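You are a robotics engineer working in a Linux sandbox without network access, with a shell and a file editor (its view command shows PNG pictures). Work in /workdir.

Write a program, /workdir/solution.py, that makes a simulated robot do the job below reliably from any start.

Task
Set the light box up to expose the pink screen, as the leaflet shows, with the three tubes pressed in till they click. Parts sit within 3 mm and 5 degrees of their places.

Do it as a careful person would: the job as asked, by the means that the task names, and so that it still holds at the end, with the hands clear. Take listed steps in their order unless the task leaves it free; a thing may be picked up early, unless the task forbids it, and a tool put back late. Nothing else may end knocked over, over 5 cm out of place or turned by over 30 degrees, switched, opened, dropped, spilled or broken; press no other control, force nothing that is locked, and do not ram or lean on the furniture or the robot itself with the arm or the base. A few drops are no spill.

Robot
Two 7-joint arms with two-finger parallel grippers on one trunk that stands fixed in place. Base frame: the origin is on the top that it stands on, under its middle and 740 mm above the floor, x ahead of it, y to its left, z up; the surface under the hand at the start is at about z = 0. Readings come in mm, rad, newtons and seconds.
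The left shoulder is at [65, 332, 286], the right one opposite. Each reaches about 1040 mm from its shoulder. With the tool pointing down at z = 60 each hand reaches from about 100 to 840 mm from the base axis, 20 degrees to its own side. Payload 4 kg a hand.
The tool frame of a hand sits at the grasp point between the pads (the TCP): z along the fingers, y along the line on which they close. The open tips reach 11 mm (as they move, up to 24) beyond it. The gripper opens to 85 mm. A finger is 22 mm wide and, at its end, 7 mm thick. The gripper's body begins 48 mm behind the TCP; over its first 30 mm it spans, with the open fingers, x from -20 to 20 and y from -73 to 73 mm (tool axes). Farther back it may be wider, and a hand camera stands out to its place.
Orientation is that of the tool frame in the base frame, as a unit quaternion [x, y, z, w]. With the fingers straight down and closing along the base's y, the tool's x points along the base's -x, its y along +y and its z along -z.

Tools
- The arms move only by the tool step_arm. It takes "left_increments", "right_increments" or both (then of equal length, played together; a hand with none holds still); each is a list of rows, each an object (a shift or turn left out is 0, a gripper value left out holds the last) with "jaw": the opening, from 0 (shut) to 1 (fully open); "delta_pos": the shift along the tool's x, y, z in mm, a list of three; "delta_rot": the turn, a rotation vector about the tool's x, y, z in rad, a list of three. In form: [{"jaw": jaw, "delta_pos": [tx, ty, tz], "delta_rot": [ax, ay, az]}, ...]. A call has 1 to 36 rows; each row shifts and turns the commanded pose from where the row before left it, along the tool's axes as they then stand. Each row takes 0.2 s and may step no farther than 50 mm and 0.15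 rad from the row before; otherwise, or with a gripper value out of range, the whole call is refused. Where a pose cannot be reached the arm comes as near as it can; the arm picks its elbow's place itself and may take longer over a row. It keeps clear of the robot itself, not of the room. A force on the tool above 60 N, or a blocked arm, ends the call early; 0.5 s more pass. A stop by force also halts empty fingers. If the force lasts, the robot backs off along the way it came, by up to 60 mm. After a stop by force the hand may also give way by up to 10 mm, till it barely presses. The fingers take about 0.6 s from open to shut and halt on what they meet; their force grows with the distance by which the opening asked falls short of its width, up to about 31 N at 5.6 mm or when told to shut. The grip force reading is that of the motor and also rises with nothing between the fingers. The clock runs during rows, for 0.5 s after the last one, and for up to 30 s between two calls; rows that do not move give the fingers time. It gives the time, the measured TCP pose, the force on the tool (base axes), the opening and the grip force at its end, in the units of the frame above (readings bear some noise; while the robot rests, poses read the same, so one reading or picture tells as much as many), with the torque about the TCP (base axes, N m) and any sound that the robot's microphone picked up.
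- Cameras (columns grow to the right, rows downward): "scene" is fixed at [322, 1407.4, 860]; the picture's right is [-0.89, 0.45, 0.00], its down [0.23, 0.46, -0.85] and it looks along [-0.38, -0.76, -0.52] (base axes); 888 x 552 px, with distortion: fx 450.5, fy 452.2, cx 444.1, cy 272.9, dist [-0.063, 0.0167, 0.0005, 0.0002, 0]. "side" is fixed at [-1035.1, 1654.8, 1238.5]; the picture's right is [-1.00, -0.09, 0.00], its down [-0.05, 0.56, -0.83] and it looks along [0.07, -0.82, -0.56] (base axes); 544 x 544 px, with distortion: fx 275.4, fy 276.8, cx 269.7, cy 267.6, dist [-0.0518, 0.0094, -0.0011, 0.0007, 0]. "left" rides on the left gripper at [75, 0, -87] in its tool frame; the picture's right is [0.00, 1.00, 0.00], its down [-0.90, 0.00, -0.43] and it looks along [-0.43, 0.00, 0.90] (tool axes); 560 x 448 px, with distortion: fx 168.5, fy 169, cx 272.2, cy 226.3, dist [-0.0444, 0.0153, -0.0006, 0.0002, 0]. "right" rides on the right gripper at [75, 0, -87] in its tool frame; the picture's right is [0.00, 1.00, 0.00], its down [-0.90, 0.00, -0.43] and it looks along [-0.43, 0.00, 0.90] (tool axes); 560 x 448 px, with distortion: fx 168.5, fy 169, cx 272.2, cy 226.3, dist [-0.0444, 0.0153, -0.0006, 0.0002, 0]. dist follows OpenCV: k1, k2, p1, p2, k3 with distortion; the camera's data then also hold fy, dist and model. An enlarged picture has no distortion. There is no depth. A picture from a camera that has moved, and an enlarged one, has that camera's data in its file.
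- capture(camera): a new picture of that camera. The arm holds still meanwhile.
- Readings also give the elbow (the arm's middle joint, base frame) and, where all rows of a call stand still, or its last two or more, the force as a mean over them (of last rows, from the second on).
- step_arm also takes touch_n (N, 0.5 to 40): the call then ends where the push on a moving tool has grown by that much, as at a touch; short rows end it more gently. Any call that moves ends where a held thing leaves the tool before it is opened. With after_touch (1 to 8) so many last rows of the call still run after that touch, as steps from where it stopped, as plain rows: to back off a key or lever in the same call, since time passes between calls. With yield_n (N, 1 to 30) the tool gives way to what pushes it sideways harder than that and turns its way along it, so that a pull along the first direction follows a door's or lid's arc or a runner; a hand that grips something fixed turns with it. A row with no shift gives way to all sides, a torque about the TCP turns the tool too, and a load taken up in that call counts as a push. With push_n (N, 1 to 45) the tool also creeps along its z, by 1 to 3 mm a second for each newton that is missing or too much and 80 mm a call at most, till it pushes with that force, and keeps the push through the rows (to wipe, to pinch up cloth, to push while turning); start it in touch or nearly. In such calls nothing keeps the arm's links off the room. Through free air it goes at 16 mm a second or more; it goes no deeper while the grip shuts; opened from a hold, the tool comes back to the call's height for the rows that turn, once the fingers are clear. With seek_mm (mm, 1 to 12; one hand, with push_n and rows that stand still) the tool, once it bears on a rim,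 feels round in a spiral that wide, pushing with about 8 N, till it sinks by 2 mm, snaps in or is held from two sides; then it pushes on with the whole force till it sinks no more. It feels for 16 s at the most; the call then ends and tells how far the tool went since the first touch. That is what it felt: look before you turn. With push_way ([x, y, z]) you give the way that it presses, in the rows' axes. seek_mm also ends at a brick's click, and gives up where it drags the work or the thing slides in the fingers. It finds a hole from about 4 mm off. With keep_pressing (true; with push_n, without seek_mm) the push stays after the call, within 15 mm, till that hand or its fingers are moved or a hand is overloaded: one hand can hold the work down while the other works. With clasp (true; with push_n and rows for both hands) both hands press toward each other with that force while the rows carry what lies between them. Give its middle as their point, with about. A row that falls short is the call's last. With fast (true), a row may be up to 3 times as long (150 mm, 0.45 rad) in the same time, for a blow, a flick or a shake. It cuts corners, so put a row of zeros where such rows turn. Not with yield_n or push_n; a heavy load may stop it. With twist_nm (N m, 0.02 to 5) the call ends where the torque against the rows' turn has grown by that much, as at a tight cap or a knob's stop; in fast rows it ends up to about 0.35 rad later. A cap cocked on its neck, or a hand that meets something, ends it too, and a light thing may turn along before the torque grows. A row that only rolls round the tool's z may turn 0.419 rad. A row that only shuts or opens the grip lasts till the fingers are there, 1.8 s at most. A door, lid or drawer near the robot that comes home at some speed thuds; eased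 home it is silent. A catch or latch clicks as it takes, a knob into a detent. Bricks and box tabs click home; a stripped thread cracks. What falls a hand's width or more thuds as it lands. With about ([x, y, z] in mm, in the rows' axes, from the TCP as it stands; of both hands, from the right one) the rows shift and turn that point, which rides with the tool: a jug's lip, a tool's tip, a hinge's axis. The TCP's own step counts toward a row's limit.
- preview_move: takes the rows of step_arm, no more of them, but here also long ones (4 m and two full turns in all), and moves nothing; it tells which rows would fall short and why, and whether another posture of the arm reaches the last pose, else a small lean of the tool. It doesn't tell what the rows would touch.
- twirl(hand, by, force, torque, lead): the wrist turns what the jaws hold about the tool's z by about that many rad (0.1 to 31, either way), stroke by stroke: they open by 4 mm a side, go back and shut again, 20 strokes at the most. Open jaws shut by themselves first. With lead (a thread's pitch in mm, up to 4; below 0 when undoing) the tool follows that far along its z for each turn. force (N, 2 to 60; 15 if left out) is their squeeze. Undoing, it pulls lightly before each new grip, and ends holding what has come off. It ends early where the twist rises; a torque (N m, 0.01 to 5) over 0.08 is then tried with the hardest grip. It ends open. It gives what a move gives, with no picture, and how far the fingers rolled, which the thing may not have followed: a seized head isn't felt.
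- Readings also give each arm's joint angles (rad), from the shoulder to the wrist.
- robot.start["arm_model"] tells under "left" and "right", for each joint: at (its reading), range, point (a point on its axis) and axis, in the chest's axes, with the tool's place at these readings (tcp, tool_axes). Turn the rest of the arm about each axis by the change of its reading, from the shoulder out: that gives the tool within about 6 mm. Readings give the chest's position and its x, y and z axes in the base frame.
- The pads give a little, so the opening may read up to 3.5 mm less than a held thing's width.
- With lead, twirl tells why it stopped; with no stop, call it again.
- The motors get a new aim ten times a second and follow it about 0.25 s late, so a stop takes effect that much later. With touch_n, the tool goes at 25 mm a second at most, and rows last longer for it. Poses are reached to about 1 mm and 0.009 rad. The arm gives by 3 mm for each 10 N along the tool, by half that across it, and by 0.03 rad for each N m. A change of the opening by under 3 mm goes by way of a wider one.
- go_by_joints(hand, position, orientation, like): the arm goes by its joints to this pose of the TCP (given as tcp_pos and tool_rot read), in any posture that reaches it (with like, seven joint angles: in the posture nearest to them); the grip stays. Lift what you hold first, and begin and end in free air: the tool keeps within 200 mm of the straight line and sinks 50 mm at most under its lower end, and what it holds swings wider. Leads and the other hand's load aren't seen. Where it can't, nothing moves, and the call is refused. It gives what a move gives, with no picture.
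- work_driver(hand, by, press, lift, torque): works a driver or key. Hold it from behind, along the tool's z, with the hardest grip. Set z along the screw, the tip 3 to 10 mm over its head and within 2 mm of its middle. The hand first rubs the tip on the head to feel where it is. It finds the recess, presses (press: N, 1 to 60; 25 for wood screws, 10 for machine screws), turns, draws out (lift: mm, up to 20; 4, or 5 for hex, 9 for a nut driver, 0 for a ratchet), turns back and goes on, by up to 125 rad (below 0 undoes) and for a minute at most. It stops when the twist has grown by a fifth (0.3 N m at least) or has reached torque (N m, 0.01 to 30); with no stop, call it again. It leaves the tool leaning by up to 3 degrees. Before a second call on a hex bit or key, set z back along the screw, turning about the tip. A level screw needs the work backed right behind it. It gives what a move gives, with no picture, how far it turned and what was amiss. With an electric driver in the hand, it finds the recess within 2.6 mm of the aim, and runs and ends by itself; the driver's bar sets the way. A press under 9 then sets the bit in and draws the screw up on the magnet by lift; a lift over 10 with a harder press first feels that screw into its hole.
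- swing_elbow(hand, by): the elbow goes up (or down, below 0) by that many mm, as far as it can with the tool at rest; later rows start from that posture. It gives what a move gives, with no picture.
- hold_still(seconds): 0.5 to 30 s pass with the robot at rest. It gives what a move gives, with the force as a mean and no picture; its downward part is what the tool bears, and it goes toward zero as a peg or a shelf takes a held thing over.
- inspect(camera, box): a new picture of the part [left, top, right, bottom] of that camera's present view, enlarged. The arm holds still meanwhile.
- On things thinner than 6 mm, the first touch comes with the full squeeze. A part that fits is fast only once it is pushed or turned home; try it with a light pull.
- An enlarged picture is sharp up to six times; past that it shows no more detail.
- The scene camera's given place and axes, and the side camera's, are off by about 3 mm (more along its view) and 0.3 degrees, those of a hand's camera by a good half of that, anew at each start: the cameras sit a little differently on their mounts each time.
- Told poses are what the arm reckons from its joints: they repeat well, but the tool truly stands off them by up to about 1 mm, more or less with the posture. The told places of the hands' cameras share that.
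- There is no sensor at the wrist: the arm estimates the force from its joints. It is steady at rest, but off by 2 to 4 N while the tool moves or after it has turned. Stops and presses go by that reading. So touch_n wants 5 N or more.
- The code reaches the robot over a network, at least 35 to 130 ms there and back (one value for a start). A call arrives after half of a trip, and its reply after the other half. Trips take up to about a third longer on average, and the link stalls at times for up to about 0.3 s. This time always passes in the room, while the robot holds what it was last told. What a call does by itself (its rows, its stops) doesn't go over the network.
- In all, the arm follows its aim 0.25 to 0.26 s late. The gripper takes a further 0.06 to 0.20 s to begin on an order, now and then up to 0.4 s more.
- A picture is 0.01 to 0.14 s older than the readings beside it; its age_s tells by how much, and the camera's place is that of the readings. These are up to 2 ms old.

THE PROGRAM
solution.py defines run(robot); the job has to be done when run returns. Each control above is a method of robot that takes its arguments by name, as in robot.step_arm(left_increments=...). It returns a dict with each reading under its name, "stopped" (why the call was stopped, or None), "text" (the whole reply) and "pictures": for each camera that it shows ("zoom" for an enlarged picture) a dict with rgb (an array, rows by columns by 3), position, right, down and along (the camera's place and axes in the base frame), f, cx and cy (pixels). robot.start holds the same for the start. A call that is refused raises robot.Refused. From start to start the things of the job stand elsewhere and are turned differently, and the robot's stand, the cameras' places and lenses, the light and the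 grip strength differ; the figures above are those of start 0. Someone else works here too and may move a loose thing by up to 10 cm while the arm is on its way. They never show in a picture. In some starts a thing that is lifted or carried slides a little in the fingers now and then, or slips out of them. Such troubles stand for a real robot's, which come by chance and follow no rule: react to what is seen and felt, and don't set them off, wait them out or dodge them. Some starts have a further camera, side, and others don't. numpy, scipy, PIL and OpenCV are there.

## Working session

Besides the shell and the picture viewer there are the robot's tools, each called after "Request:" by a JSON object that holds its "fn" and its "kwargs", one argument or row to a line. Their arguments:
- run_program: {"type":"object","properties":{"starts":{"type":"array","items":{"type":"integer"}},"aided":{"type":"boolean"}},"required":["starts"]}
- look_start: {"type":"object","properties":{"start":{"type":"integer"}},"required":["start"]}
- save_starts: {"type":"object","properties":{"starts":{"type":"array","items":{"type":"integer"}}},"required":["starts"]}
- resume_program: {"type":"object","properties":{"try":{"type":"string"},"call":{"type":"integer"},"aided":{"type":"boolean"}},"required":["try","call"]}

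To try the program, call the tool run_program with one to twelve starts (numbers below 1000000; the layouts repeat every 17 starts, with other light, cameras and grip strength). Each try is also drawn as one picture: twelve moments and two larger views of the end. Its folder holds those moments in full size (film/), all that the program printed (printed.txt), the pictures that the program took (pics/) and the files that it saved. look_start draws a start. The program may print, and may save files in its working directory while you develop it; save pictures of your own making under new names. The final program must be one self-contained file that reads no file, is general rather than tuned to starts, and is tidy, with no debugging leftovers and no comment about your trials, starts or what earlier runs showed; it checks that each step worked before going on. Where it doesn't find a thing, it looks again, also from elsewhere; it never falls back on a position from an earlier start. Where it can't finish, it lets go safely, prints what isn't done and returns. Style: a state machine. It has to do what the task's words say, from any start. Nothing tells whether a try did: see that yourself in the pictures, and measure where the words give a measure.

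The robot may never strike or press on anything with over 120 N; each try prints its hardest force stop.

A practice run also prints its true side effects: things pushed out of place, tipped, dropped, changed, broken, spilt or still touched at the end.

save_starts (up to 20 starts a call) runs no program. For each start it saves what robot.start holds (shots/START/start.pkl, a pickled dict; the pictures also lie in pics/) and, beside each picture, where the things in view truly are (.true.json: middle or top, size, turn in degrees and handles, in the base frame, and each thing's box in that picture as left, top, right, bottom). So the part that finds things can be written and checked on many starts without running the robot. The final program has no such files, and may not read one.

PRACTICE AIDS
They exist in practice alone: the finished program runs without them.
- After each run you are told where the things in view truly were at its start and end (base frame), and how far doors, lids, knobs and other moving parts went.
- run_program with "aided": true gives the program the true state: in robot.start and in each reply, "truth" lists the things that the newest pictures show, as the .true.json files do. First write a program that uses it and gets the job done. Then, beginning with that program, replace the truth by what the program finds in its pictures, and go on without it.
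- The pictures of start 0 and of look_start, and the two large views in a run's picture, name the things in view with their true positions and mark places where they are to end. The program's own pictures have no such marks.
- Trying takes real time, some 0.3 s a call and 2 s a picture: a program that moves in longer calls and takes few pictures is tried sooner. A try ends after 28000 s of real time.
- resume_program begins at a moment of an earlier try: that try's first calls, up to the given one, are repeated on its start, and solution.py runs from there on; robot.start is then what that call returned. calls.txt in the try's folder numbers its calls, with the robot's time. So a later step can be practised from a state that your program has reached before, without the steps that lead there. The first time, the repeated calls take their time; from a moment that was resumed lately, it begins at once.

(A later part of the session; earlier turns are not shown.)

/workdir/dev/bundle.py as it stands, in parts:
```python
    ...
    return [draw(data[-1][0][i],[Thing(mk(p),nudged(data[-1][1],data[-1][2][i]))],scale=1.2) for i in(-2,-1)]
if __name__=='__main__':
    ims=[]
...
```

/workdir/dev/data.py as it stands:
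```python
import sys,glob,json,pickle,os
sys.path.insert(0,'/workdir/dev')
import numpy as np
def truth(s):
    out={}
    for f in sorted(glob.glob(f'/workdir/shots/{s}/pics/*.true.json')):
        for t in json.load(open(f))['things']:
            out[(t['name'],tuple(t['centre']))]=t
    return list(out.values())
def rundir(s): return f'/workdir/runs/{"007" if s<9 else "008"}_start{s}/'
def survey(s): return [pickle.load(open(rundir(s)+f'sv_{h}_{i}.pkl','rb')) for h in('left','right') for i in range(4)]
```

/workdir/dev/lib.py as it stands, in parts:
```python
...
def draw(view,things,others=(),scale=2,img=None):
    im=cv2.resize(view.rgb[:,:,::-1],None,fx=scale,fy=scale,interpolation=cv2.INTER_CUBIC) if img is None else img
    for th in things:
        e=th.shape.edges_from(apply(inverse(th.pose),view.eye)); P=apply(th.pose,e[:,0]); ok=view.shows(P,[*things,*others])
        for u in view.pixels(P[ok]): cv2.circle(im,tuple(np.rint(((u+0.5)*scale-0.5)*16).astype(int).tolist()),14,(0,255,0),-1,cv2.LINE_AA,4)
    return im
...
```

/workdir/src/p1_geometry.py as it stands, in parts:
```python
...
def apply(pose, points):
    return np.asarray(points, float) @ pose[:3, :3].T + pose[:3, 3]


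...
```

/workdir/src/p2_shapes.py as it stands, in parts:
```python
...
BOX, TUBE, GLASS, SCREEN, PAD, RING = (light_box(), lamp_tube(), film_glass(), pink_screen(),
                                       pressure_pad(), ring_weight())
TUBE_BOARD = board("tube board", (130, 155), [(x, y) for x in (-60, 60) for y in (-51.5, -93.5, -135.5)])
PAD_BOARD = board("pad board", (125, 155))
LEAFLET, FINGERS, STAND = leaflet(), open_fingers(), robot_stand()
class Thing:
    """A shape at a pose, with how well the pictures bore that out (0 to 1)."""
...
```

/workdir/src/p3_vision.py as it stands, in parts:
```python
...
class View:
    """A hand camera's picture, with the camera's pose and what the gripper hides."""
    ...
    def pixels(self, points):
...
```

```bash
cd /workdir && cat src/p6_job.py dev/tail.py dev/build.sh dev/lib.py
```

```text
# ---------------------------------------------------------------- the job

# A step of the leaflet: the part, what it goes on, its seats there, and the height above a seat at which they first meet.
Step = namedtuple("Step", "shape base seats entry")
STEPS = [Step(TUBE, BOX, [shift(0, row, CLIP_HEIGHT) for row in CLIP_ROWS], 21.0),
         Step(GLASS, BOX, [shift(z=RIM)], PIN_TOP - RIM),
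         Step(SCREEN, GLASS, [shift(z=PANE_TOP)], GLASS.top - PANE_TOP),
         Step(PAD, SCREEN, [shift(z=MESH_TOP)], SCREEN.top - MESH_TOP),
         Step(RING, PAD, [shift(x, 0, PAD_TOP) for x in (PEG_X, -PEG_X)], PEG_TOP - PAD_TOP)]
PARTS = [step.shape for step in STEPS]

# For each thing: how many there are, the usual height of its origin, and how far a first guess at its pose may be off.
Sought = namedtuple("Sought", "count level spread")
SOUGHT = {BOX: Sought(1, 0, (3, 3, 1, 0.3, 0.3, 2)),
          GLASS: Sought(1, 6, (3, 3, 4, 2, 2, 2)),
          SCREEN: Sought(1, 6, (3, 3, 4, 2.5, 2.5, 2)),
          PAD: Sought(1, 5, (3, 3, 4, 3.5, 3.5, 3)),
          TUBE: Sought(3, 12, (3, 3, 4, 0, 4, 3)),
          RING: Sought(2, 4, (4, 4, 4, 12, 12, 0)),
          TUBE_BOARD: Sought(1, 0, (4, 4, 0.3, 0, 0, 2)),
          PAD_BOARD: Sought(1, 0, (4, 4, 0.3, 0, 0, 2)),
          LEAFLET: Sought(1, 0, (8, 8, 0.3, 0, 0, 2))}
BELIEVABLE = 0.25

PARKS = {"left": pointing_down(150, 650, 320, np.radians(255)), "right": pointing_down(150, -650, 320, np.radians(105))}


def survey_poses(hand, visit):
    """Where a hand looks from; each further visit is from other places."""
    side = 1 if hand == "left" else -1
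    x, y, z = ((350, 0, 290), (290, 60, 290), (420, -60, 290))[visit % 3]
    along = [pointing_down(x, side * (y + offset), z, -side * np.pi / 2) for offset in (20, 220, 420)]
    return along + [pointing_down(x - 90, side * (y + 130), z, np.pi)]


def outline(thing):
    return apply(thing.pose, thing.shape.edges[:, 0])


def misfit(shape, pose, seat):
    """How far a part is from a seat: sideways and in height (mm), and in angle (degrees)."""
    local = inverse(seat) @ pose
    if shape is RING:
        angle = tilt_of(local)
    elif shape is TUBE:
        angle = np.arccos(min(1.0, abs(local[0, 0])))
    else:
        angle = min(gap_between(alike, local)[1] for alike in alike_poses(shape, np.eye(4)))
    return np.hypot(local[0, 3], local[1, 3]), abs(local[2, 3]), np.degrees(angle)


def sits_in(part, seat):
    return bool(np.all(np.less(misfit(part.shape, part.pose, seat), (3.0, 3.0, 5.0 if part.shape is RING else 2.0))))


class Job:
    """The state machine. Each state is a method that gives the next state, or None at the end."""

    def __init__(self, robot):
        self.arms = {hand: Arm(robot, hand) for hand in HANDS}
        self.arm = None
        self.things = [Thing(STAND, np.eye(4))]
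        self.seated = {}              # part -> index of its seat
        self.shunned = []
        self.setbacks = Counter()
        self.surveys = 0
        self.step = self.part = self.plan = None
        self.held = None              # the held part in the tool frame
        self.staging = False

    def run(self):
        state = self.survey
        while state:
            try:
                state = state()
            except Trouble as trouble:
                print(f"{state.__name__}: {trouble}")
                self.setbacks[self.part] += 1
                state = self.recover if self.setbacks[self.part] < 12 else None
        self.finish()

    # ---- what is known

    def all_of(self, shape):
        return [thing for thing in self.things if thing.shape is shape]

    def others(self, *things):
        return [thing for thing in self.things if thing not in things]

    @property
    def base(self):
        return self.all_of(self.step.base)[0]

    def free_seats(self):
        taken = [seat for part, seat in self.seated.items() if part.shape is self.step.shape]
        return {index: self.base.pose @ seat for index, seat in enumerate(self.step.seats) if index not in taken}

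    def search(self, shape, views, area, others, guesses=()):
        """The shape's believable poses in the area, the best first, without its known twins."""
        _, level, spread = SOUGHT[shape]
        poses = likely_poses(shape, views, area, level, 2 + 2 * SOUGHT[shape].count)
        poses += [pose @ turn(Z, np.pi) for pose in poses if shape in (BOX, GLASS)]
        found = [confirm(Thing(shape, pose), views, spread, others) for pose in [*guesses, *poses]]
        kept = []
        for thing in sorted(found, key=lambda thing: -thing.score):
            points = apply(thing.pose, shape.skin)
            twins = [twin for twin in kept + others if twin.shape is shape]
            if thing.score > BELIEVABLE and all(twin.distance(points).min() > -5 for twin in twins):
                kept.append(Thing(shape, rolled_upright(thing.pose) if shape is TUBE else thing.pose, thing.score))
        return kept

    def find_again(self, thing, views):
        """Looks for a thing at and around its last place; gives how far it is from there, or None."""
        reach = 125 + np.hypot(*thing.shape.bounds[:2, 1])
        area = [(middle - reach, middle + reach) for middle in thing.position[:2]]
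        found = self.search(thing.shape, views, area, self.others(thing), [thing.pose])
        if not found:
            return None
        before = thing.pose
        thing.pose = min(alike_poses(thing.shape, found[0].pose), key=lambda pose: gap_between(pose, before)[1])
        return gap_between(before, thing.pose)[0]

    # ---- moving

    def rise(self, arm):
        """Takes an empty hand up to where it may go by its joints."""
        goal = raised(backed_off(arm.pose, 40), max(0, 230 - arm.pose[2, 3]))
        if arm.pose[2, 3] < 250:
            arm.follow([backed_off(arm.pose, 40), goal])

    def park(self, arm):
        if not arm.parked:
            self.rise(arm)
            arm.jump(PARKS[arm.hand])
            arm.parked = True

    def take_up(self, hand):
        """Makes that hand the working one, with the other out of its way."""
        self.arm = self.arms[hand]
        for arm in self.arms.values():
            if arm is not self.arm:
                self.park(arm)

    def travel(self, goal):
        """Takes the empty working hand to goal."""
        arm = self.arm
        lowest = 170 if gap_between(arm.pose, goal)[0] > 130 else 0
        poses = route(arm.hand, arm.pose, goal, arm.width, self.things, lowest=lowest)
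        if poses is None or abs(arm.reading("joint angles")[2]) > 0.7:
            self.rise(arm)
            arm.jump(backed_off(goal, max(0, 260 - goal[2, 3])))
            poses = [goal]
        arm.go(*poses)

    def vantage(self, tool):
        """A pose behind and beside that one, from which the camera sees the place from another side."""
        poses = [backed_off(tool, back) @ shift(y=aside) for back in (120, 90) for aside in (55, -55)]
        usable = [pose for pose in poses if hand_room(pose, self.arm.width, self.things) > 10]
        return min(usable + [backed_off(tool, HOVER)], key=lambda pose: round(min(strain(self.arm.hand, pose), 99) / 2))

    # ---- states

    def survey(self):
        """Looks over the whole table with both hands and finds the things not yet in place."""
        views = []
        for hand, arm in self.arms.items():
            self.take_up(hand)
            self.rise(arm)
            arm.set_jaws(85)
            shots = []
            for pose in survey_poses(hand, self.surveys):
                arm.jump(pose)
                shots.append((arm.picture(), arm.pose))
            arm.mount = calibrate_mount([picture for picture, _ in shots])
            views += [View(picture, tool, arm.mount, arm.width) for picture, tool in shots]
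        self.surveys += 1
        missing = []
        for shape, sought in SOUGHT.items():
            self.things = [thing for thing in self.things if thing.shape is not shape or thing in self.seated]
            wanted = sought.count - len(self.all_of(shape))
            found = self.search(shape, views, TABLE_AREA, self.things)[:wanted] if wanted else []
            self.things += found
            missing += [shape] * (wanted - len(found))
        self.part = None
        if any(shape in PARTS + [BOX] for shape in missing):
            raise Trouble("not found: " + ", ".join(shape.name for shape in missing))
        return self.choose

    def choose(self):
        """Picks the next part by the leaflet's order and plans how to move it."""
        self.step = next((step for step in STEPS if set(self.all_of(step.shape)) - set(self.seated)), None)
        if self.step is None:
            return None
        loose = [part for part in self.all_of(self.step.shape) if part not in self.seated]
        goals = [(0.01 * index, pose) for index, seat in self.free_seats().items()
                 for pose in alike_poses(self.step.shape, seat)]
        ready = self.arm.hand
        plans = [(plan_move(part, goals, self.others(part), ready, self.shunned), part) for part in loose]
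        self.staging = not any(plan for plan, _ in plans)
        if self.staging:
            plans = [(plan_move(part, staging_goals(part, self.others(part)), self.others(part), ready, self.shunned), part)
                     for part in loose]
        plans = [(plan, part) for plan, part in plans if plan]
        self.plan, self.part = min(plans, key=lambda pair: pair[0].cost) if plans else (None, loose[0])
        return self.approach if plans else self.push

    def push(self):
        """Slides a tube that no grip can reach along its length."""
        push = plan_push(self.part, self.others(self.part)) if self.part.shape is TUBE else None
        if push is None:
            raise Trouble(f"no way to get at the {self.part.shape.name}")
        hand, start, end = push
        self.take_up(hand)
        arm = self.arm
        arm.set_jaws(0)
        self.travel(backed_off(start, HOVER))
        before = self.part.pose
        moved = self.find_again(self.part, arm.look(outline(self.part)))
        if moved is None or moved > 6:
            raise Trouble("the tube is not where it was")
        start, end = (shift(*(self.part.position - before[:3, 3]) * (1, 1, 0)) @ pose for pose in (start, end))
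        arm.go(backed_off(start, 45))
        if arm.feel(start) > 4:
            raise Trouble("the fingers met something beside the tube")
        arm.feel(end, 8)
        arm.go(backed_off(arm.pose, 100))
        self.part.pose = shift(*(arm.pose @ shift(z=100))[:3, 3] - start[:3, 3]) @ self.part.pose
        self.setbacks[self.part] += 1
        if self.find_again(self.part, arm.look()) is None:
            raise Trouble("the tube is out of sight")
        return self.choose

    def approach(self):
        """Brings the open hand over the part and measures the part from two places."""
        part, grip = self.part, self.plan.grip
        self.take_up(self.plan.hand)
        arm = self.arm
        arm.set_jaws(grip.opening)
        planned = part.pose @ grip.pose
        self.travel(self.vantage(planned))
        views = arm.look()
        for closer in (True, False):
            moved = self.find_again(part, views)
            if moved is None:
                raise Trouble(f"the {part.shape.name} is not in sight")
            tool = part.pose @ grip.pose
            if moved > 8 or visit_cost(arm.hand, tool, grip.opening - 2, self.things, 40) == np.inf:
                self.setbacks[part] += 0.5
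                return self.choose
            if closer:
                self.travel(backed_off(tool, 45))
                views = views + arm.look(outline(part))
                if confirm(part, views[1:], SOUGHT[part.shape].spread, self.others(part)).score < 0.3:
                    views = views[1:]
        return self.grip

    def grip(self):
        """Lowers the fingers round the part, shuts them and lifts it."""
        arm, part, grip = self.arm, self.part, self.plan.grip
        tool = part.pose @ grip.pose
        arm.go(backed_off(tool, 32), within=0.7)
        self.shunned.append(tool)
        left = arm.feel(tool)
        if left > 2.5:
            raise Trouble(f"the fingers met something {left:.0f} mm before their place")
        arm.set_jaws(0)
        if abs(arm.width - grip.width) > 3:
            raise Trouble(f"the fingers shut to {arm.width:.1f} mm, not {grip.width:.0f}")
        self.shunned.pop()
        in_hand = inverse(arm.pose) @ part.pose
        in_hand[1, 3] = inverse(grip.pose)[1, 3]
        self.held = Thing(part.shape, in_hand)
        arm.follow([raised(arm.pose, 30)], step=6)
        return self.carry

    def measure_held(self, views):
        """Measures how the part lies in the fingers now."""
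        arm, held = self.arm, self.held
        if abs(arm.width - self.plan.grip.width) > 4:
            raise Trouble(f"the {held.shape.name} has left the fingers")
        guess = Thing(held.shape, arm.pose @ held.pose)
        free = {TUBE: (1, 0.5, 1, 0, 1.5, 0.5), RING: (1, 1, 1, 2, 2, 0)}.get(held.shape, (1, 1, 1, 2, 1.5, 0.7))
        fits = [fit(guess, views, np.multiply(free, scale)) for scale in (1, 3)]
        best = fits[fits[1].score > fits[0].score + 0.05]
        if best.score < 0.3:
            raise Trouble(f"the {held.shape.name} cannot be made out in the fingers")
        held.pose = inverse(arm.pose) @ best.pose
        self.part.pose = best.pose

    def tool_over(self, goal, height):
        return raised(tool_for(self.held.shape, goal, inverse(self.held.pose)), height)

    def carry(self):
        """Carries the part low over the table to above its place."""
        arm = self.arm
        self.measure_held(arm.look())
        above = self.tool_over(self.plan.goal, 25 if self.staging else self.step.entry + 22)
        poses = route(arm.hand, arm.pose, above, arm.width, self.others(self.part), self.held)
        if poses is None:
            raise Trouble(f"no way to carry the {self.part.shape.name}")
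        arm.go(*poses)
        return self.put_down if self.staging else self.align

    def put_down(self):
        """Sets the part down on the table to grip it better."""
        self.measure_held(self.arm.look())
        self.arm.feel(self.tool_over(self.plan.goal, -2), 5)
        self.let_go()
        self.setbacks[self.part] += 1
        if self.find_again(self.part, self.arm.look()) is None:
            raise Trouble(f"the {self.part.shape.name} is out of sight")
        return self.choose

    def align(self):
        """Lines the part up just over its seat, measuring both in the same pictures."""
        arm, base = self.arm, self.base
        seat = inverse(base.pose) @ self.plan.goal
        for look in range(5):
            views = arm.look(np.r_[outline(Thing(self.held.shape, arm.pose @ self.held.pose)), outline(base)] if look else None)
            self.measure_held(views)
            seen = fit(base, views, (2, 2, 0.7, 0.25, 0.25, 0.5), self.others(base))
            if seen.score < 0.3:
                raise Trouble(f"the {base.shape.name} cannot be made out")
            base.pose = seen.pose
            self.plan = self.plan._replace(goal=base.pose @ seat)
            over = self.tool_over(self.plan.goal, self.step.entry + 5)
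            distance, angle = gap_between(arm.pose, over)
            arm.go(over, within=0.35)
            if look and distance < 2 and angle < 0.025:
                return self.seat
        raise Trouble(f"the {self.part.shape.name} does not come to rest in the fingers")

    def seat(self):
        """Lowers the part into its seat, pressing a tube till it clicks."""
        arm, part, goal = self.arm, self.part, self.plan.goal
        arm.heard.clear()
        if part.shape is TUBE:
            arm.feel(self.tool_over(goal, -4), 14)
        else:
            arm.feel(self.tool_over(goal, -3), 6)
        self.measure_held(arm.look())
        if misfit(part.shape, part.pose, goal)[1] < 2.5:
            return self.release
        print(f"seat: the {part.shape.name} stopped short of its seat")
        self.setbacks[part] += 1
        if self.setbacks[part] % 4 >= 3:
            raise Trouble(f"the {part.shape.name} does not go in")
        arm.follow([raised(arm.pose, raised(goal, self.step.entry + 15)[2, 3] - part.position[2])], step=6)
        return self.align

    def let_go(self):
        arm = self.arm
        if arm.push > 4:
            arm.follow([raised(arm.pose, 0.3 * arm.push)])
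        if self.held:
            self.part.pose = arm.pose @ self.held.pose
            self.part.pose = rolled_upright(self.part.pose) if self.part.shape is TUBE else self.part.pose
        self.held = None
        arm.set_jaws(max(arm.width, self.plan.grip.width) + 9)
        arm.follow([backed_off(arm.pose, 24)], step=6)
        arm.follow([backed_off(arm.pose, HOVER - 24)])

    def release(self):
        self.let_go()
        return self.check

    def check(self):
        """Sees whether the part sits in its place."""
        arm, part, base = self.arm, self.part, self.base
        arm.set_jaws(85)
        views = arm.look(np.r_[outline(part), outline(base)])
        base.pose = fit(base, views, (1, 1, 0.7, 0.25, 0.25, 0.4), self.others(base)).pose
        seen = fit(part, views, np.multiply(SOUGHT[part.shape].spread, 0.4), self.others(part))
        part.pose = seen.pose
        for index, seat in self.free_seats().items():
            if seen.score > 0.3 and sits_in(part, seat):
                self.seated[part] = index
                print(f"the {part.shape.name} is in place")
                return self.choose
        raise Trouble(f"the {part.shape.name} does not sit right")

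    def recover(self):
        raise SystemExit

    def finish(self):
        for arm in self.arms.values():
            self.park(arm)


def run(robot):
    Job(robot).run()


# ======== DEV ONLY
import pickle as _pk, time as _time, sys as _sys
np.set_printoptions(suppress=True,precision=1,linewidth=200)
_LOG=open('log.txt','w'); _T0=_time.process_time(); _JOB=[None]; _NV=[0]; _FITS=[]
def _log(*a): print(*a,file=_LOG,flush=True)
def _d(t): return f'{t.shape.name} {t.position} yaw {np.degrees(yaw_of(t.pose)):.1f} tilt {np.degrees(tilt_of(t.pose) if t.shape is not TUBE else np.arcsin(t.pose[2,0])):.1f} sc {t.score:.2f}'
_vi=View.__init__
def _v(self,picture,tool,mount,opening=None):
    _vi(self,picture,tool,mount,opening); self.id=None
    if opening is not None:
        self.id=_NV[0]; _NV[0]+=1; p=dict(picture); p['rgb']=cv2.imencode('.png',p['rgb'])[1]; _pk.dump((p,tool,mount,opening),open(f'v{self.id:03d}.pkl','wb'))
View.__init__=_v
_fit=fit
def fit(thing,views,spread,others=(),**kw):
    r=_fit(thing,views,spread,others,**kw); who=_sys._getframe(1).f_code.co_name
    if who not in('confirm','calibrate_mount'):
        dd=inverse(thing.pose)@r.pose
        _log(f'   fit#{len(_FITS)} {who} v{[v.id for v in views]}',_d(r),'d',dd[:3,3],np.degrees(rotation_between(thing.pose,r.pose)))
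        _rec(thing,r,views,spread,others)
    return r
def _rec(a,r,views,spread,others):
    _FITS.append((a.shape.name,a.pose.copy(),r.pose.copy(),[v.id for v in views],spread,[(o.shape.name,o.pose.copy()) for o in others])); _pk.dump(_FITS,open('fits.pkl','wb'))
_search=Job.search
def _s(self,shape,views,area,others,*a,**k):
    r=_search(self,shape,views,area,others,*a,**k)
    _log(f'   search#{len(_FITS)} {shape.name} v{[v.id for v in views]}:',' | '.join(_d(t)[len(shape.name):] for t in r[:SOUGHT[shape].count+1]))
    g=Thing(shape,a[0][0] if a and len(a[0]) else np.eye(4)); _rec(g,r[0] if r else g,views,SOUGHT[shape].spread,others); return r
Job.search=_s
_call=Arm.call
def _c(self,control,**kw):
    n=len(self.heard); r=_call(self,control,**kw)
    if control!='hold_still':
        rows=kw.get(self.hand+'_increments',[]); q=self.reading('joint angles')
        _log(f"  {self.reply['t']:.1f} {self.hand[0]} {control[:4]} {len(rows)}{'J' if rows and 'jaw' in rows[0] else ''}{' T%g'%kw['touch_n'] if 'touch_n' in kw else ''} {self.reading('tcp_pos')} F{self.reading('contact_force')} w{self.width} q3={q[2]:.1f} q7={q[6]:.1f}",(r or '')[:150].replace('the force on the tool changed by as much as was asked; the commanded pose now lies on the row','TOUCH'),*self.heard[n:])
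    return r
Arm.call=_c
def _wrap(n):
    f=getattr(Job,n)
    def g(self):
        _log(f'== {n} {self.part.shape.name if self.part else ""} cpu {_time.process_time()-_T0:.0f}')
        try: r=f(self)
        except Trouble as e: _log('!! TROUBLE',e); raise
        if n=='choose' and self.plan and r:
            p=self.plan; z=p.grip.pose[:3,2]; _log('   plan',_d(self.part),p.hand,f'cost {p.cost:.1f} at',p.grip.pose[:3,3]+24*z,f'lean {np.degrees(np.arccos(-z[2])):.0f} open {p.grip.opening}','staging' if self.staging else '',p.goal[:3,3])
        if n in('seat','check') and self.plan: _log('   misfit',np.round(misfit(self.part.shape,self.part.pose,self.plan.goal),2))
        return r
    g.__name__=n; setattr(Job,n,g)
for _n in 'survey choose push approach grip carry put_down align seat release check recover finish press search_for look_around relocate inspect'.split():
    if hasattr(Job,_n): _wrap(_n)
#!/bin/bash
cd /workdir; if [ "$1" = final ]; then cat src/p*.py > solution.py; else cat src/p*.py dev/tail.py > solution.py; fi
python -c "import ast;ast.parse(open('solution.py').read())" && wc -l solution.py
import sys,glob,pickle,time
sys.path.insert(0,'/workdir/dev')
from data import *
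for _f in sorted(glob.glob('/workdir/src/p*.py')): exec(compile(open(_f).read(),_f,'exec'))
NAMES={'light box':BOX,'lamp tube':TUBE,'framed film glass':GLASS,'coated screen':SCREEN,'pressure pad':PAD,'ring weight':RING,'tube board':TUBE_BOARD,'pad board':PAD_BOARD,'light box leaflet':LEAFLET}
def toolof(p):
    h=p['hand']; st=p['state']
    return make_pose(Rotation.from_quat(st[h+'_tool_rot']).as_matrix(),st[h+'_tcp_pos'])
def survey_views(s):
    ps=survey(s); M={h:calibrate_mount([p for p in ps if p['hand']==h]) for h in HANDS}
    return [View(p,toolof(p),M[p['hand']],p['state'][p['hand']+'_width']) for p in ps],M
def true_things(T):
    out=[]
    for t in T:
        sh=NAMES.get(t['name'])
        if sh is None: continue
        c=np.array(t['centre'],float)
        if sh is not TUBE: c[2]-=np.ceil(t['size'][2]/2)
        th=Thing(sh,shift(*c)@turn(Z,np.radians(t['yaw']))); th.t=t; out.append(th)
    return out
def draw(view,things,others=(),scale=2,img=None):
    im=cv2.resize(view.rgb[:,:,::-1],None,fx=scale,fy=scale,interpolation=cv2.INTER_CUBIC) if img is None else img
    for th in things:
        e=th.shape.edges_from(apply(inverse(th.pose),view.eye)); P=apply(th.pose,e[:,0]); ok=view.shows(P,[*things,*others])
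        for u in view.pixels(P[ok]): cv2.circle(im,tuple(np.rint(((u+0.5)*scale-0.5)*16).astype(int).tolist()),14,(0,255,0),-1,cv2.LINE_AA,4)
    return im
def desc(th): return f'{th.shape.name} {th.position.round(1)} yaw {np.degrees(yaw_of(th.pose)):.1f} tilt {np.degrees(tilt_of(th.pose)):.1f} sc {th.score:.2f}'
def closeups(s,key,run='009'):
    d=f'/workdir/runs/{run}_start{s}/'
    allw=[pickle.load(open(f,'rb')) for f in sorted(glob.glob(d+'cl_*.pkl'))]
    M={h:calibrate_mount([p for p in allw if p['hand']==h][:8]) for h in HANDS}
    ps=[pickle.load(open(f,'rb')) for f in sorted(glob.glob(d+f'clz_{key}_*.pkl'))+sorted(glob.glob(f'/workdir/runs/010_start{s}/clz_{key}_*.pkl'))]
    return [View(p,toolof(p),M[p['hand']],85) for p in ps]
def detect_all(views):
    SP={BOX:(3,3,1.5,0.5,0.5,2),TUBE:(3,3,4,0,4,3),GLASS:(3,3,4,1.5,1.5,2),SCREEN:(3,3,4,2,2,2),PAD:(3,3,4,3,3,3),RING:(3,3,4,10,10,0),TUBE_BOARD:(4,4,.5,.1,.1,2),PAD_BOARD:(4,4,.5,.1,.1,2),LEAFLET:(8,8,.5,.1,.1,2)}
    return SP
def world(s):
    f=f'/tmp/world{s}.pkl'
    if not os.path.exists(f):
        views,M=survey_views(s); SP=detect_all(views); out=[]
        for t in true_things(truth(s)):
            k=confirm(t,views,SP[t.shape]); p=k.pose
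            if t.shape is TUBE: p=rolled_upright(p); p[2,3]=max(p[2,3],8)
            else:
                if t.t['tilt']==0: p=t.pose
            out.append((t.t['name'],p))
        pickle.dump(out,open(f,'wb'))
    return [Thing(NAMES[n],p) for n,p in pickle.load(open(f,'rb'))]+[Thing(STAND,np.eye(4))]
```

```bash
cd /workdir && python - <<'E'
import re
p='src/p6_job.py'; s=open(p).read()
s=s.replace("""        best = fits[fits[1].score > fits[0].score + 0.05]
""","""        best = fits[1] if fits[1].score > fits[0].score + 0.05 else fits[0]
""")
open(p,'w').write(s)
E
dev/build.sh
cat > dev/show.py <<'E'
"""show.py RUNDIR fitidx... -> /tmp/show.png  (guess red, result green)"""
import sys; sys.path.insert(0,'/workdir/dev')
from lib import *
SH={s.name:s for s in (BOX,TUBE,GLASS,SCREEN,PAD,RING,TUBE_BOARD,PAD_BOARD,LEAFLET,STAND)}
def rundir(a): return sorted(glob.glob(f'/workdir/runs/{a}*'))[0]+'/' if '_' not in a else f'/workdir/runs/{a.replace("_","_start")}/'
def loadview(d,i):
    p,tool,mount,op=pickle.load(open(d+f'v{i:03d}.pkl','rb')); p['rgb']=cv2.imdecode(p['rgb'],1); return View(p,tool,mount,op)
def loadfit(d,k):
    n,g,r,vs,sp,ot=pickle.load(open(d+'fits.pkl','rb'))[k]
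    return Thing(SH[n],g),Thing(SH[n],r),[loadview(d,i) for i in vs],sp,[Thing(SH[a],b) for a,b in ot]
if __name__=='__main__':
    d=rundir(sys.argv[1]); ims=[]
    for k in sys.argv[2:]:
        if k[0]=='v':
            v=loadview(d,int(k[1:])); im=v.rgb[:,:,::-1]; s=700/im.shape[1]; im=cv2.resize(im,None,fx=s,fy=s); cv2.putText(im,k,(5,20),0,0.7,(0,255,255),2); ims.append(im); continue
        only=None
        if ':' in k: k,only=k.split(':'); only=[int(x) for x in only.split(',')]
        g,r,vs,sp,ot=loadfit(d,int(k))
        for j,v in enumerate(vs):
            if only is not None and j not in only and j-len(vs) not in only: continue
            px=v.pixels(apply(r.pose,r.shape.skin)); H,W=v.rgb.shape[:2]
            lo=(px.min(0)-25).clip(0,(W-40,H-40)); hi=np.minimum(np.maximum(px.max(0)+25,lo+40),(W,H))
            s=min(700/(hi[0]-lo[0]),560/(hi[1]-lo[1]),5)
            im=draw(v,[r],ot,scale=s)[int(lo[1]*s):int(hi[1]*s),int(lo[0]*s):int(hi[0]*s)].copy()
            cv2.putText(im,f'{k}:{j}',(5,20),0,0.7,(0,255,255),2); ims.append(im)
    cols=2 if len(ims)>1 else 1
    h=max(i.shape[0] for i in ims); w=max(i.shape[1] for i in ims)
    out=np.zeros((h*((len(ims)+cols-1)//cols),w*cols,3),np.uint8)
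    for n,i in enumerate(ims): out[n//cols*h:n//cols*h+i.shape[0],n%cols*w:n%cols*w+i.shape[1]]=i
    cv2.imwrite('/tmp/show.png',out); print(out.shape)
E
```

```text
1399 solution.py
```

Request:
{"fn": "run_program", "kwargs": {
  "starts": [0]
}}

```text
start 0: the program ran to its end; ended at 167 s after 114 calls; force stops 0; side effects: none; picture: runs/012_start0/film.png
truly, at the start (base frame, mm): framed film glass middle [398.0, 382.0, 17.0], turned -86.0 degrees; coated screen middle [435.0, -227.0, 21.0], turned -87.0 degrees; pressure pad middle [286.0, -204.0, 43.0], turned 104.0 degrees; ring weight middle [61.0, -139.0, 14.0], turned 61.0 degrees; ring weight middle [215.0, -54.0, 14.0], turned -136.0 degrees; lamp tube middle [167.0, 48.0, 8.0], turned -167.0 degrees; lamp tube middle [135.0, 196.0, 8.0], turned 49.0 degrees; lamp tube middle [219.0, 374.0, 17.0], turned 148.0 degrees; tube board middle [334.0, 378.0, 12.0], turned -86.0 degrees; light box middle [361.0, 65.0, 33.0], turned -90.0 degrees; pad board middle [360.0, -232.0, 5.0], turned -87.0 degrees; light box leaflet middle [644.0, 140.0, 133.0], turned -89.0 degrees; blue t-shirt middle [380.0, 682.0, 36.0], its own corners (two of the hem, then the upper outer ends) [[301.0, 683.0, 2.0], [373.0, 693.0, 2.0], [427.0, 590.0, 1.0], [325.0, 765.0, 1.0]], the middle of its top edge [463.0, 669.0, 5.0], 19% lying open
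truly, at the end (base frame, mm): framed film glass middle [398.0, 382.0, 17.0], turned -86.0 degrees; coated screen middle [435.0, -227.0, 21.0], turned -87.0 degrees; pressure pad middle [286.0, -204.0, 43.0], turned 104.0 degrees; ring weight middle [61.0, -139.0, 14.0], turned 61.0 degrees; ring weight middle [215.0, -54.0, 14.0], turned -136.0 degrees; lamp tube middle [361.0, 65.0, 30.0], turned -90.0 degrees; lamp tube middle [135.0, 196.0, 8.0], turned 49.0 degrees; lamp tube middle [405.0, 65.0, 30.0], turned -90.0 degrees; light box middle [361.0, 65.0, 33.0], turned -90.0 degrees; light box leaflet middle [644.0, 140.0, 133.0], turned -89.0 degrees; folded blue t-shirt middle [130.0, 795.0, 31.0], turned -89.0 degrees; tube board middle [334.0, 378.0, 12.0], turned -86.0 degrees; pad board middle [360.0, -232.0, 5.0], turned -87.0 degrees; folded blue t-shirt middle [140.0, 799.0, 10.0], turned -91.0 degrees; blue t-shirt middle [380.0, 682.0, 36.0], its own corners (two of the hem, then the upper outer ends) [[301.0, 683.0, 2.0], [373.0, 693.0, 2.0], [427.0, 590.0, 1.0], [325.0, 765.0, 1.0]], the middle of its top edge [463.0, 669.0, 5.0], 19% lying open
the tube is in place
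the tube is in place
push: no way to get at the tube
```

```bash
cd /workdir && cat runs/012_start0/log.txt | cut -c1-220
```

```text
== survey  cpu 0
  7.7 r go_b 0 [150.0, -649.7, 320.1] F[1.1, -0.2, -0.6] w85.0 q3=0.1 q7=0.0 
  12.6 l go_b 0 [349.6, 20.0, 289.5] F[-0.4, -0.3, 3.0] w85.0 q3=0.0 q7=-2.4 
  15.8 l go_b 0 [349.6, 220.3, 289.7] F[-1.1, -1.3, 3.3] w85.0 q3=0.1 q7=-1.9 
  19.6 l go_b 0 [350.0, 419.8, 289.7] F[-0.1, 0.4, 3.0] w85.0 q3=0.4 q7=-1.3 
  23.4 l go_b 0 [259.9, 129.9, 290.0] F[-1.5, 0.4, 3.9] w85.0 q3=-0.2 q7=-0.8 
  30.1 l go_b 0 [149.6, 650.4, 320.1] F[-0.5, 0.1, 2.9] w85.0 q3=0.1 q7=0.0 
  37.7 r go_b 0 [349.8, -20.1, 290.0] F[1.0, -0.9, 0.0] w85.0 q3=-0.0 q7=-2.4 
  41.0 r go_b 0 [350.4, -220.4, 290.2] F[0.4, -1.7, -1.0] w85.0 q3=0.1 q7=-1.9 
  44.8 r go_b 0 [349.8, -420.0, 289.8] F[0.3, 0.7, -0.7] w85.0 q3=0.4 q7=-1.3 
  48.5 r go_b 0 [259.8, -129.9, 289.7] F[1.8, -1.8, -1.8] w85.0 q3=-0.1 q7=-0.8 
   search#0 light box v[0, 1, 2, 3, 4, 5, 6, 7]:  [360.9  64.9  -0.7] yaw -89.9 tilt 0.3 sc 0.82
   search#1 film glass v[0, 1, 2, 3, 4, 5, 6, 7]:  [398.2 381.7   8.1] yaw -85.9 tilt 0.2 sc 0.81 |  [362.   72.5   6.3] yaw -85.6 tilt 1.4 sc 0.40
   search#2 screen v[0, 1, 2, 3, 4, 5, 6, 7]:  [ 435.5 -227.4    6.8] yaw 93.6 tilt 0.3 sc 0.81
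   search#3 pad v[0, 1, 2, 3, 4, 5, 6, 7]:  [ 287.2 -204.3    8.3] yaw 104.3 tilt 1.0 sc 0.54
   search#4 tube v[0, 1, 2, 3, 4, 5, 6, 7]:  [167.2  47.8   7.3] yaw 13.1 tilt 0.2 sc 0.75 |  [219.6 373.3  16.8] yaw 147.8 tilt -0.2 sc 0.73 |  [135.4 196.4   6.9] yaw 49.2 tilt 0.2 sc 0.73
   search#5 ring v[0, 1, 2, 3, 4, 5, 6, 7]:  [214.5 -54.1  -0.4] yaw 0.0 tilt 0.2 sc 0.72 |  [  61.4 -139.5   -0.3] yaw 0.0 tilt 0.7 sc 0.69 |  [428.8 142.9   0.6] yaw 0.3 tilt 15.3 sc 0.30
   search#6 tube board v[0, 1, 2, 3, 4, 5, 6, 7]:  [ 360.6 -236.8   -0.2] yaw -86.5 tilt 0.0 sc 0.41 |  [334.1 376.5  -0.2] yaw -86.0 tilt 0.0 sc 0.40
   search#7 pad board v[0, 1, 2, 3, 4, 5, 6, 7]:  [ 360.4 -232.1   -0.2] yaw -86.4 tilt 0.0 sc 0.58 |  [334.5 370.7  -0.2] yaw -85.9 tilt 0.0 sc 0.31
   search#8 leaflet v[0, 1, 2, 3, 4, 5, 6, 7]:  [645.9 141.3   0. ] yaw -89.3 tilt 0.0 sc 0.86
== choose  cpu 16
   plan tube [167.2  47.8   7.3] yaw 13.1 tilt 0.2 sc 0.75 right cost 0.2 at [-0.   0.  -5.2] lean 0 open 31  [360.9  65.   29.3]
== approach tube cpu 16
  66.6 r step 2J [259.6, -129.7, 289.6] F[1.0, -2.1, -1.4] w30.8 q3=-0.2 q7=-0.8 
  69.4 r step 11 [178.8, -5.4, 147.0] F[1.0, 1.3, -1.3] w30.8 q3=-0.3 q7=-1.2 
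   search#9 tube v[8]:  [167.9  49.    8. ] yaw 13.1 tilt -0.4 sc 0.72
  72.5 r step 5 [168.0, 48.9, 71.9] F[0.1, -1.0, -1.1] w30.8 q3=-0.3 q7=-1.3 
   search#10 tube v[8, 9, 10]:  [167.6  48.4   8.3] yaw 13.1 tilt 0.1 sc 0.67
== grip tube cpu 17
  75.3 r step 1 [168.1, 48.3, 59.1] F[0.4, 0.2, -2.1] w30.8 q3=-0.2 q7=-1.3 
  76.1 r step 1 [167.1, 48.6, 58.7] F[0.7, -0.3, -1.6] w30.8 q3=-0.2 q7=-1.3 
  76.9 r step 1 [167.9, 48.1, 58.6] F[0.5, 0.5, -2.3] w30.8 q3=-0.2 q7=-1.3 
  79.7 r step 11 T6 [167.4, 48.3, 27.2] F[0.9, -1.7, 3.1] w30.8 q3=-0.2 q7=-1.3 
  81.0 r step 2J [167.4, 48.3, 27.2] F[0.8, -1.5, 3.3] w15.0 q3=-0.2 q7=-1.3 
  82.6 r step 5 [167.5, 48.5, 57.5] F[-0.6, -0.2, 0.5] w15.0 q3=-0.2 q7=-1.3 
== carry tube cpu 17
   fit#11 measure_held v[11] tube [167.4  48.5  37.4] yaw 13.1 tilt -1.1 sc 0.80 d [-0.2  0.1 -0.8] [ 0.   1.2 -0. ]
   fit#12 measure_held v[11] tube [167.3  48.6  36.7] yaw 12.9 tilt -1.4 sc 0.83 d [-0.3  0.2 -1.5] [-0.   1.6 -0.1]
  88.1 r step 17 [361.5, 64.0, 91.2] F[0.9, -0.4, 1.8] w15.0 q3=-0.6 q7=0.2 
== align tube cpu 17
   fit#13 measure_held v[12] tube [361.2  64.4  71.5] yaw 90.1 tilt 0.3 sc 0.87 d [ 0.  -0.  -0.3] [ 0.  -0.3  0.1]
   fit#14 measure_held v[12] tube [361.4  64.4  71.4] yaw 90.3 tilt 0.3 sc 0.88 d [ 0.  -0.1 -0.4] [-0.  -0.3  0.3]
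   fit#15 align v[12] light box [360.5  65.5  -0.5] yaw -89.8 tilt 0.1 sc 0.88 d [-0.6 -0.4  0.2] [-0.   0.2  0.1]
  90.3 r step 1 [360.0, 65.9, 75.4] F[1.9, -0.1, 1.5] w15.0 q3=-0.6 q7=0.2 
  91.1 r step 1 [360.8, 65.7, 75.3] F[0.6, 0.8, 2.0] w15.0 q3=-0.6 q7=0.2 
  91.9 r step 1 [360.7, 65.2, 75.1] F[-0.8, 1.1, 2.5] w15.0 q3=-0.6 q7=0.2 
  92.7 r step 1 [360.1, 64.4, 76.2] F[-0.8, 1.1, 1.4] w15.0 q3=-0.6 q7=0.2 
   fit#16 measure_held v[13, 14] tube [360.9  65.3  56. ] yaw 90.2 tilt -0.2 sc 0.82 d [-0.1 -0.1 -0.3] [0.  0.2 0.1]
   fit#17 measure_held v[13, 14] tube [361.   65.3  55.9] yaw 90.3 tilt -0.2 sc 0.82 d [-0.1 -0.2 -0.4] [-0.   0.2  0.1]
   fit#18 align v[13, 14] light box [361.   65.5  -0.3] yaw -89.9 tilt 0.2 sc 0.83 d [-0.   0.4  0.2] [ 0.1  0.  -0. ]
  94.8 r step 1 [361.0, 65.3, 76.2] F[-1.7, 0.2, 1.8] w15.0 q3=-0.6 q7=0.2 
  95.6 r step 1 [360.7, 64.9, 75.7] F[-1.5, -0.1, 2.1] w15.0 q3=-0.6 q7=0.2 
  96.3 r step 1 [360.9, 65.9, 75.2] F[-1.0, 0.4, 2.3] w15.0 q3=-0.6 q7=0.2 
  97.1 r step 1 [360.5, 65.3, 76.5] F[-0.5, 0.9, 2.0] w15.0 q3=-0.6 q7=0.2 
== seat tube cpu 18
  99.9 r step 11 T14 [360.8, 65.8, 49.3] F[-0.5, -2.1, 8.3] w15.0 q3=-0.6 q7=0.2  heard: snap
   fit#19 measure_held v[15] tube [361.1  66.   28.9] yaw 90.3 tilt -0.3 sc 0.81 d [-0.  -0.  -0.1] [-0.   0.2  0.1]
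   fit#20 measure_held v[15] tube [361.2  66.   28.8] yaw 90.4 tilt -0.4 sc 0.82 d [-0.  -0.2 -0.3] [-0.   0.3  0.3]
   misfit [0.4 0.8 0.2]
== release tube cpu 18
  101.9 r step 1 [360.7, 65.8, 49.3] F[0.3, -1.0, 4.3] w15.0 q3=-0.6 q7=0.2 
  104.0 r step 2J [360.7, 65.8, 49.3] F[0.7, -0.6, 0.2] w24.1 q3=-0.6 q7=0.2  heard: pop
  105.3 r step 4 [360.0, 65.2, 72.1] F[0.6, -1.1, -0.2] w24.1 q3=-0.6 q7=0.2 
  106.3 r step 2 [360.0, 63.5, 118.3] F[2.4, -1.6, -1.7] w24.1 q3=-0.6 q7=0.2 
== check tube cpu 18
  107.9 r step 2J [359.7, 63.9, 117.8] F[0.7, -0.9, -0.7] w85.0 q3=-0.6 q7=0.2 
   fit#21 check v[16, 17] light box [360.9  65.6  -0.7] yaw -90.0 tilt 0.1 sc 0.81 d [-0.1 -0.  -0.4] [-0.   0.2 -0.1]
   fit#22 check v[16, 17] tube [361.4  65.2  28.4] yaw 90.1 tilt 0.1 sc 0.73 d [-0.8 -0.5 -0.5] [-0.  -0.5 -0.1]
   misfit [0.6 1.3 0.3]
== choose tube cpu 18
   plan tube [135.4 196.4   6.9] yaw 49.2 tilt 0.2 sc 0.73 right cost 0.7 at [-0.   0.  -5.2] lean 0 open 31  [404.9  65.6  29.4]
== approach tube cpu 18
  111.0 r step 2J [359.8, 63.9, 117.8] F[0.6, -0.8, -0.5] w30.8 q3=-0.6 q7=0.2 
  114.5 r step 15 [176.4, 160.0, 146.5] F[2.1, -1.9, -0.1] w30.8 q3=-0.5 q7=-0.8 
   search#23 tube v[18]:  [134.7 197.3   5.7] yaw 49.9 tilt -2.1 sc 0.75
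== choose tube cpu 18
   plan tube [134.7 197.3   5.7] yaw 49.9 tilt -2.1 sc 0.73 right cost 0.9 at [-12.    0.   -5.2] lean 0 open 31  [404.9  65.6  29.4]
== approach tube cpu 18
  117.0 r step 1 [171.8, 157.8, 144.6] F[2.4, -1.7, 0.3] w30.8 q3=-0.5 q7=-0.7 
   search#24 tube v[19]:  [295.   71.9  10.2] yaw 89.4 tilt -1.7 sc 0.74 |  [134.1 197.6   3.9] yaw 50.3 tilt -2.7 sc 0.73
== choose tube cpu 19
   plan tube [219.6 373.3  16.8] yaw 147.8 tilt -0.2 sc 0.73 right cost 2.6 at [ 0.6  0.  -3. ] lean 12 open 31  [404.9  65.6  29.4]
== approach tube cpu 23
  126.9 r step 18 [215.6, 310.6, 155.0] F[2.5, -1.9, 0.6] w30.8 q3=-0.2 q7=-1.8 
   search#25 tube v[20]:  [218.6 375.8  12.6] yaw 148.5 tilt 1.7 sc 0.71 |  [134.5 196.3   6.1] yaw 49.8 tilt -0.7 sc 0.68 |  [159.1 222.9   9.9] yaw 49.8 tilt -1.1 sc 0.29
  130.2 r step 5 [231.9, 367.7, 77.2] F[0.9, -0.4, 0.5] w30.8 q3=-0.2 q7=-1.8 
   search#26 tube v[20, 21, 22]:  [219.3 374.1  15.7] yaw 147.9 tilt 0.3 sc 0.71 |  [135.2 196.3   6.7] yaw 49.7 tilt -0.5 sc 0.70
== grip tube cpu 24
  133.2 r step 1 [228.9, 369.4, 67.7] F[1.2, -1.5, 0.1] w30.8 q3=-0.2 q7=-1.8 
  133.9 r step 1 [229.0, 367.6, 67.7] F[1.7, -0.8, -0.1] w30.8 q3=-0.2 q7=-1.8 
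  136.7 r step 11 T6 [222.4, 371.3, 35.5] F[0.4, -2.1, -0.4] w30.8 q3=-0.2 q7=-1.8 
  137.9 r step 2J [222.5, 371.2, 35.6] F[0.5, -1.9, -0.1] w15.0 q3=-0.2 q7=-1.8 
  139.4 r step 5 [222.6, 371.0, 66.2] F[0.3, -1.7, -1.1] w15.0 q3=-0.2 q7=-1.8 
== carry tube cpu 24
   fit#27 measure_held v[23] tube [219.  373.7  45.9] yaw 147.8 tilt 0.7 sc 0.61 d [ 0.4 -0.1 -0.1] [ 0.  -0.5 -0.1]
   fit#28 measure_held v[23] tube [218.9 373.9  45.7] yaw 147.7 tilt 0.9 sc 0.61 d [ 0.5 -0.2 -0.4] [ 0.  -0.6 -0.1]
  146.2 r step 23 [407.0, 70.2, 92.1] F[2.5, -1.8, 0.2] w15.0 q3=-0.5 q7=0.3 
  146.9 r step 1 [404.3, 70.7, 92.8] F[0.9, -0.7, 0.8] w15.0 q3=-0.5 q7=0.3 
== align tube cpu 25
   fit#29 measure_held v[24] tube [404.4  66.3  71.8] yaw -89.9 tilt -0.2 sc 0.69 d [ 0.1  0.1 -0.4] [0.  0.1 0. ]
   fit#30 measure_held v[24] tube [404.5  66.2  71.6] yaw -89.8 tilt -0.1 sc 0.69 d [ 0.2  0.2 -0.6] [-0.  -0.   0.1]
   fit#31 align v[24] light box [360.5  64.9  -0.9] yaw -90.0 tilt 0.2 sc 0.80 d [ 0.7 -0.4 -0.2] [-0.2  0.1 -0. ]
  148.9 r step 1 [404.7, 69.2, 75.2] F[0.1, -0.5, -0.6] w15.0 q3=-0.5 q7=0.3 
  149.7 r step 1 [404.6, 69.1, 75.7] F[0.6, -1.3, -0.6] w15.0 q3=-0.5 q7=0.3 
  150.5 r step 1 [404.7, 69.0, 75.7] F[0.0, -0.9, -0.3] w15.0 q3=-0.5 q7=0.3 
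  151.3 r step 1 [404.7, 69.0, 75.7] F[0.0, -1.1, -0.5] w15.0 q3=-0.5 q7=0.3 
   fit#32 measure_held v[25, 26] tube [404.6  64.5  55.7] yaw -90.1 tilt 0.6 sc 0.68 d [0.1 0.  0.6] [-0.  -0.7 -0.1]
   fit#33 measure_held v[25, 26] tube [404.6  64.6  55.8] yaw -90.1 tilt 0.6 sc 0.68 d [ 0.1 -0.   0.7] [ 0.  -0.7 -0.2]
   fit#34 align v[25, 26] light box [360.7  64.7  -0.7] yaw -90.0 tilt 0.4 sc 0.75 d [0.1 0.2 0.2] [-0.3 -0.1  0. ]
  153.4 r step 1 [404.5, 68.9, 75.3] F[0.4, -1.2, -0.7] w15.0 q3=-0.5 q7=0.3 
  154.2 r step 1 [405.4, 68.4, 74.9] F[0.0, -0.4, -0.7] w15.0 q3=-0.5 q7=0.3 
  154.9 r step 1 [404.6, 69.9, 74.7] F[0.9, -0.6, -0.4] w15.0 q3=-0.5 q7=0.3 
  155.7 r step 1 [405.4, 68.2, 74.8] F[0.3, -1.0, -0.2] w15.0 q3=-0.5 q7=0.3 
== seat tube cpu 25
  158.3 r step 10 T14 [405.4, 69.2, 49.7] F[-1.5, -0.6, 6.8] w15.0 q3=-0.5 q7=0.3  heard: snap
   fit#35 measure_held v[27] tube [405.1  64.4  29.3] yaw -90.0 tilt -1.1 sc 0.53 d [ 0.5 -0.  -0.3] [-0.   1.3  0.1]
   fit#36 measure_held v[27] tube [405.5  64.4  29.4] yaw -89.7 tilt -1.1 sc 0.53 d [ 0.5  0.3 -0.2] [0.  1.3 0.4]
   misfit [0.4 0.4 1.1]
== release tube cpu 25
  160.3 r step 1 [405.3, 69.2, 49.6] F[-1.0, -0.6, 4.1] w15.0 q3=-0.5 q7=0.3 
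  162.1 r step 2J [405.3, 69.2, 49.6] F[-0.4, 0.5, -0.4] w24.1 q3=-0.5 q7=0.3  heard: pop
  163.4 r step 4 [405.7, 74.0, 71.5] F[-1.5, 0.7, -0.1] w24.1 q3=-0.5 q7=0.3 
  164.4 r step 2 [405.8, 82.4, 116.2] F[0.3, 0.8, -1.1] w24.1 q3=-0.5 q7=0.3 
== check tube cpu 25
  166.0 r step 2J [406.0, 82.4, 116.0] F[-0.6, 0.7, -0.9] w84.7 q3=-0.5 q7=0.3 
   fit#37 check v[28, 29] light box [360.5  64.7  -1.4] yaw -90.0 tilt 0.5 sc 0.75 d [ 0.  -0.2 -0.7] [-0.   0.  -0.1]
   fit#38 check v[28, 29] tube [405.   64.8  28.5] yaw -90.1 tilt -0.4 sc 0.70 d [-0.4 -0.2 -0.9] [-0.  -0.8 -0.2]
   misfit [0.1 0.5 0.4]
== choose tube cpu 25
== push tube cpu 34
!! TROUBLE no way to get at the tube
== recover tube cpu 34
```

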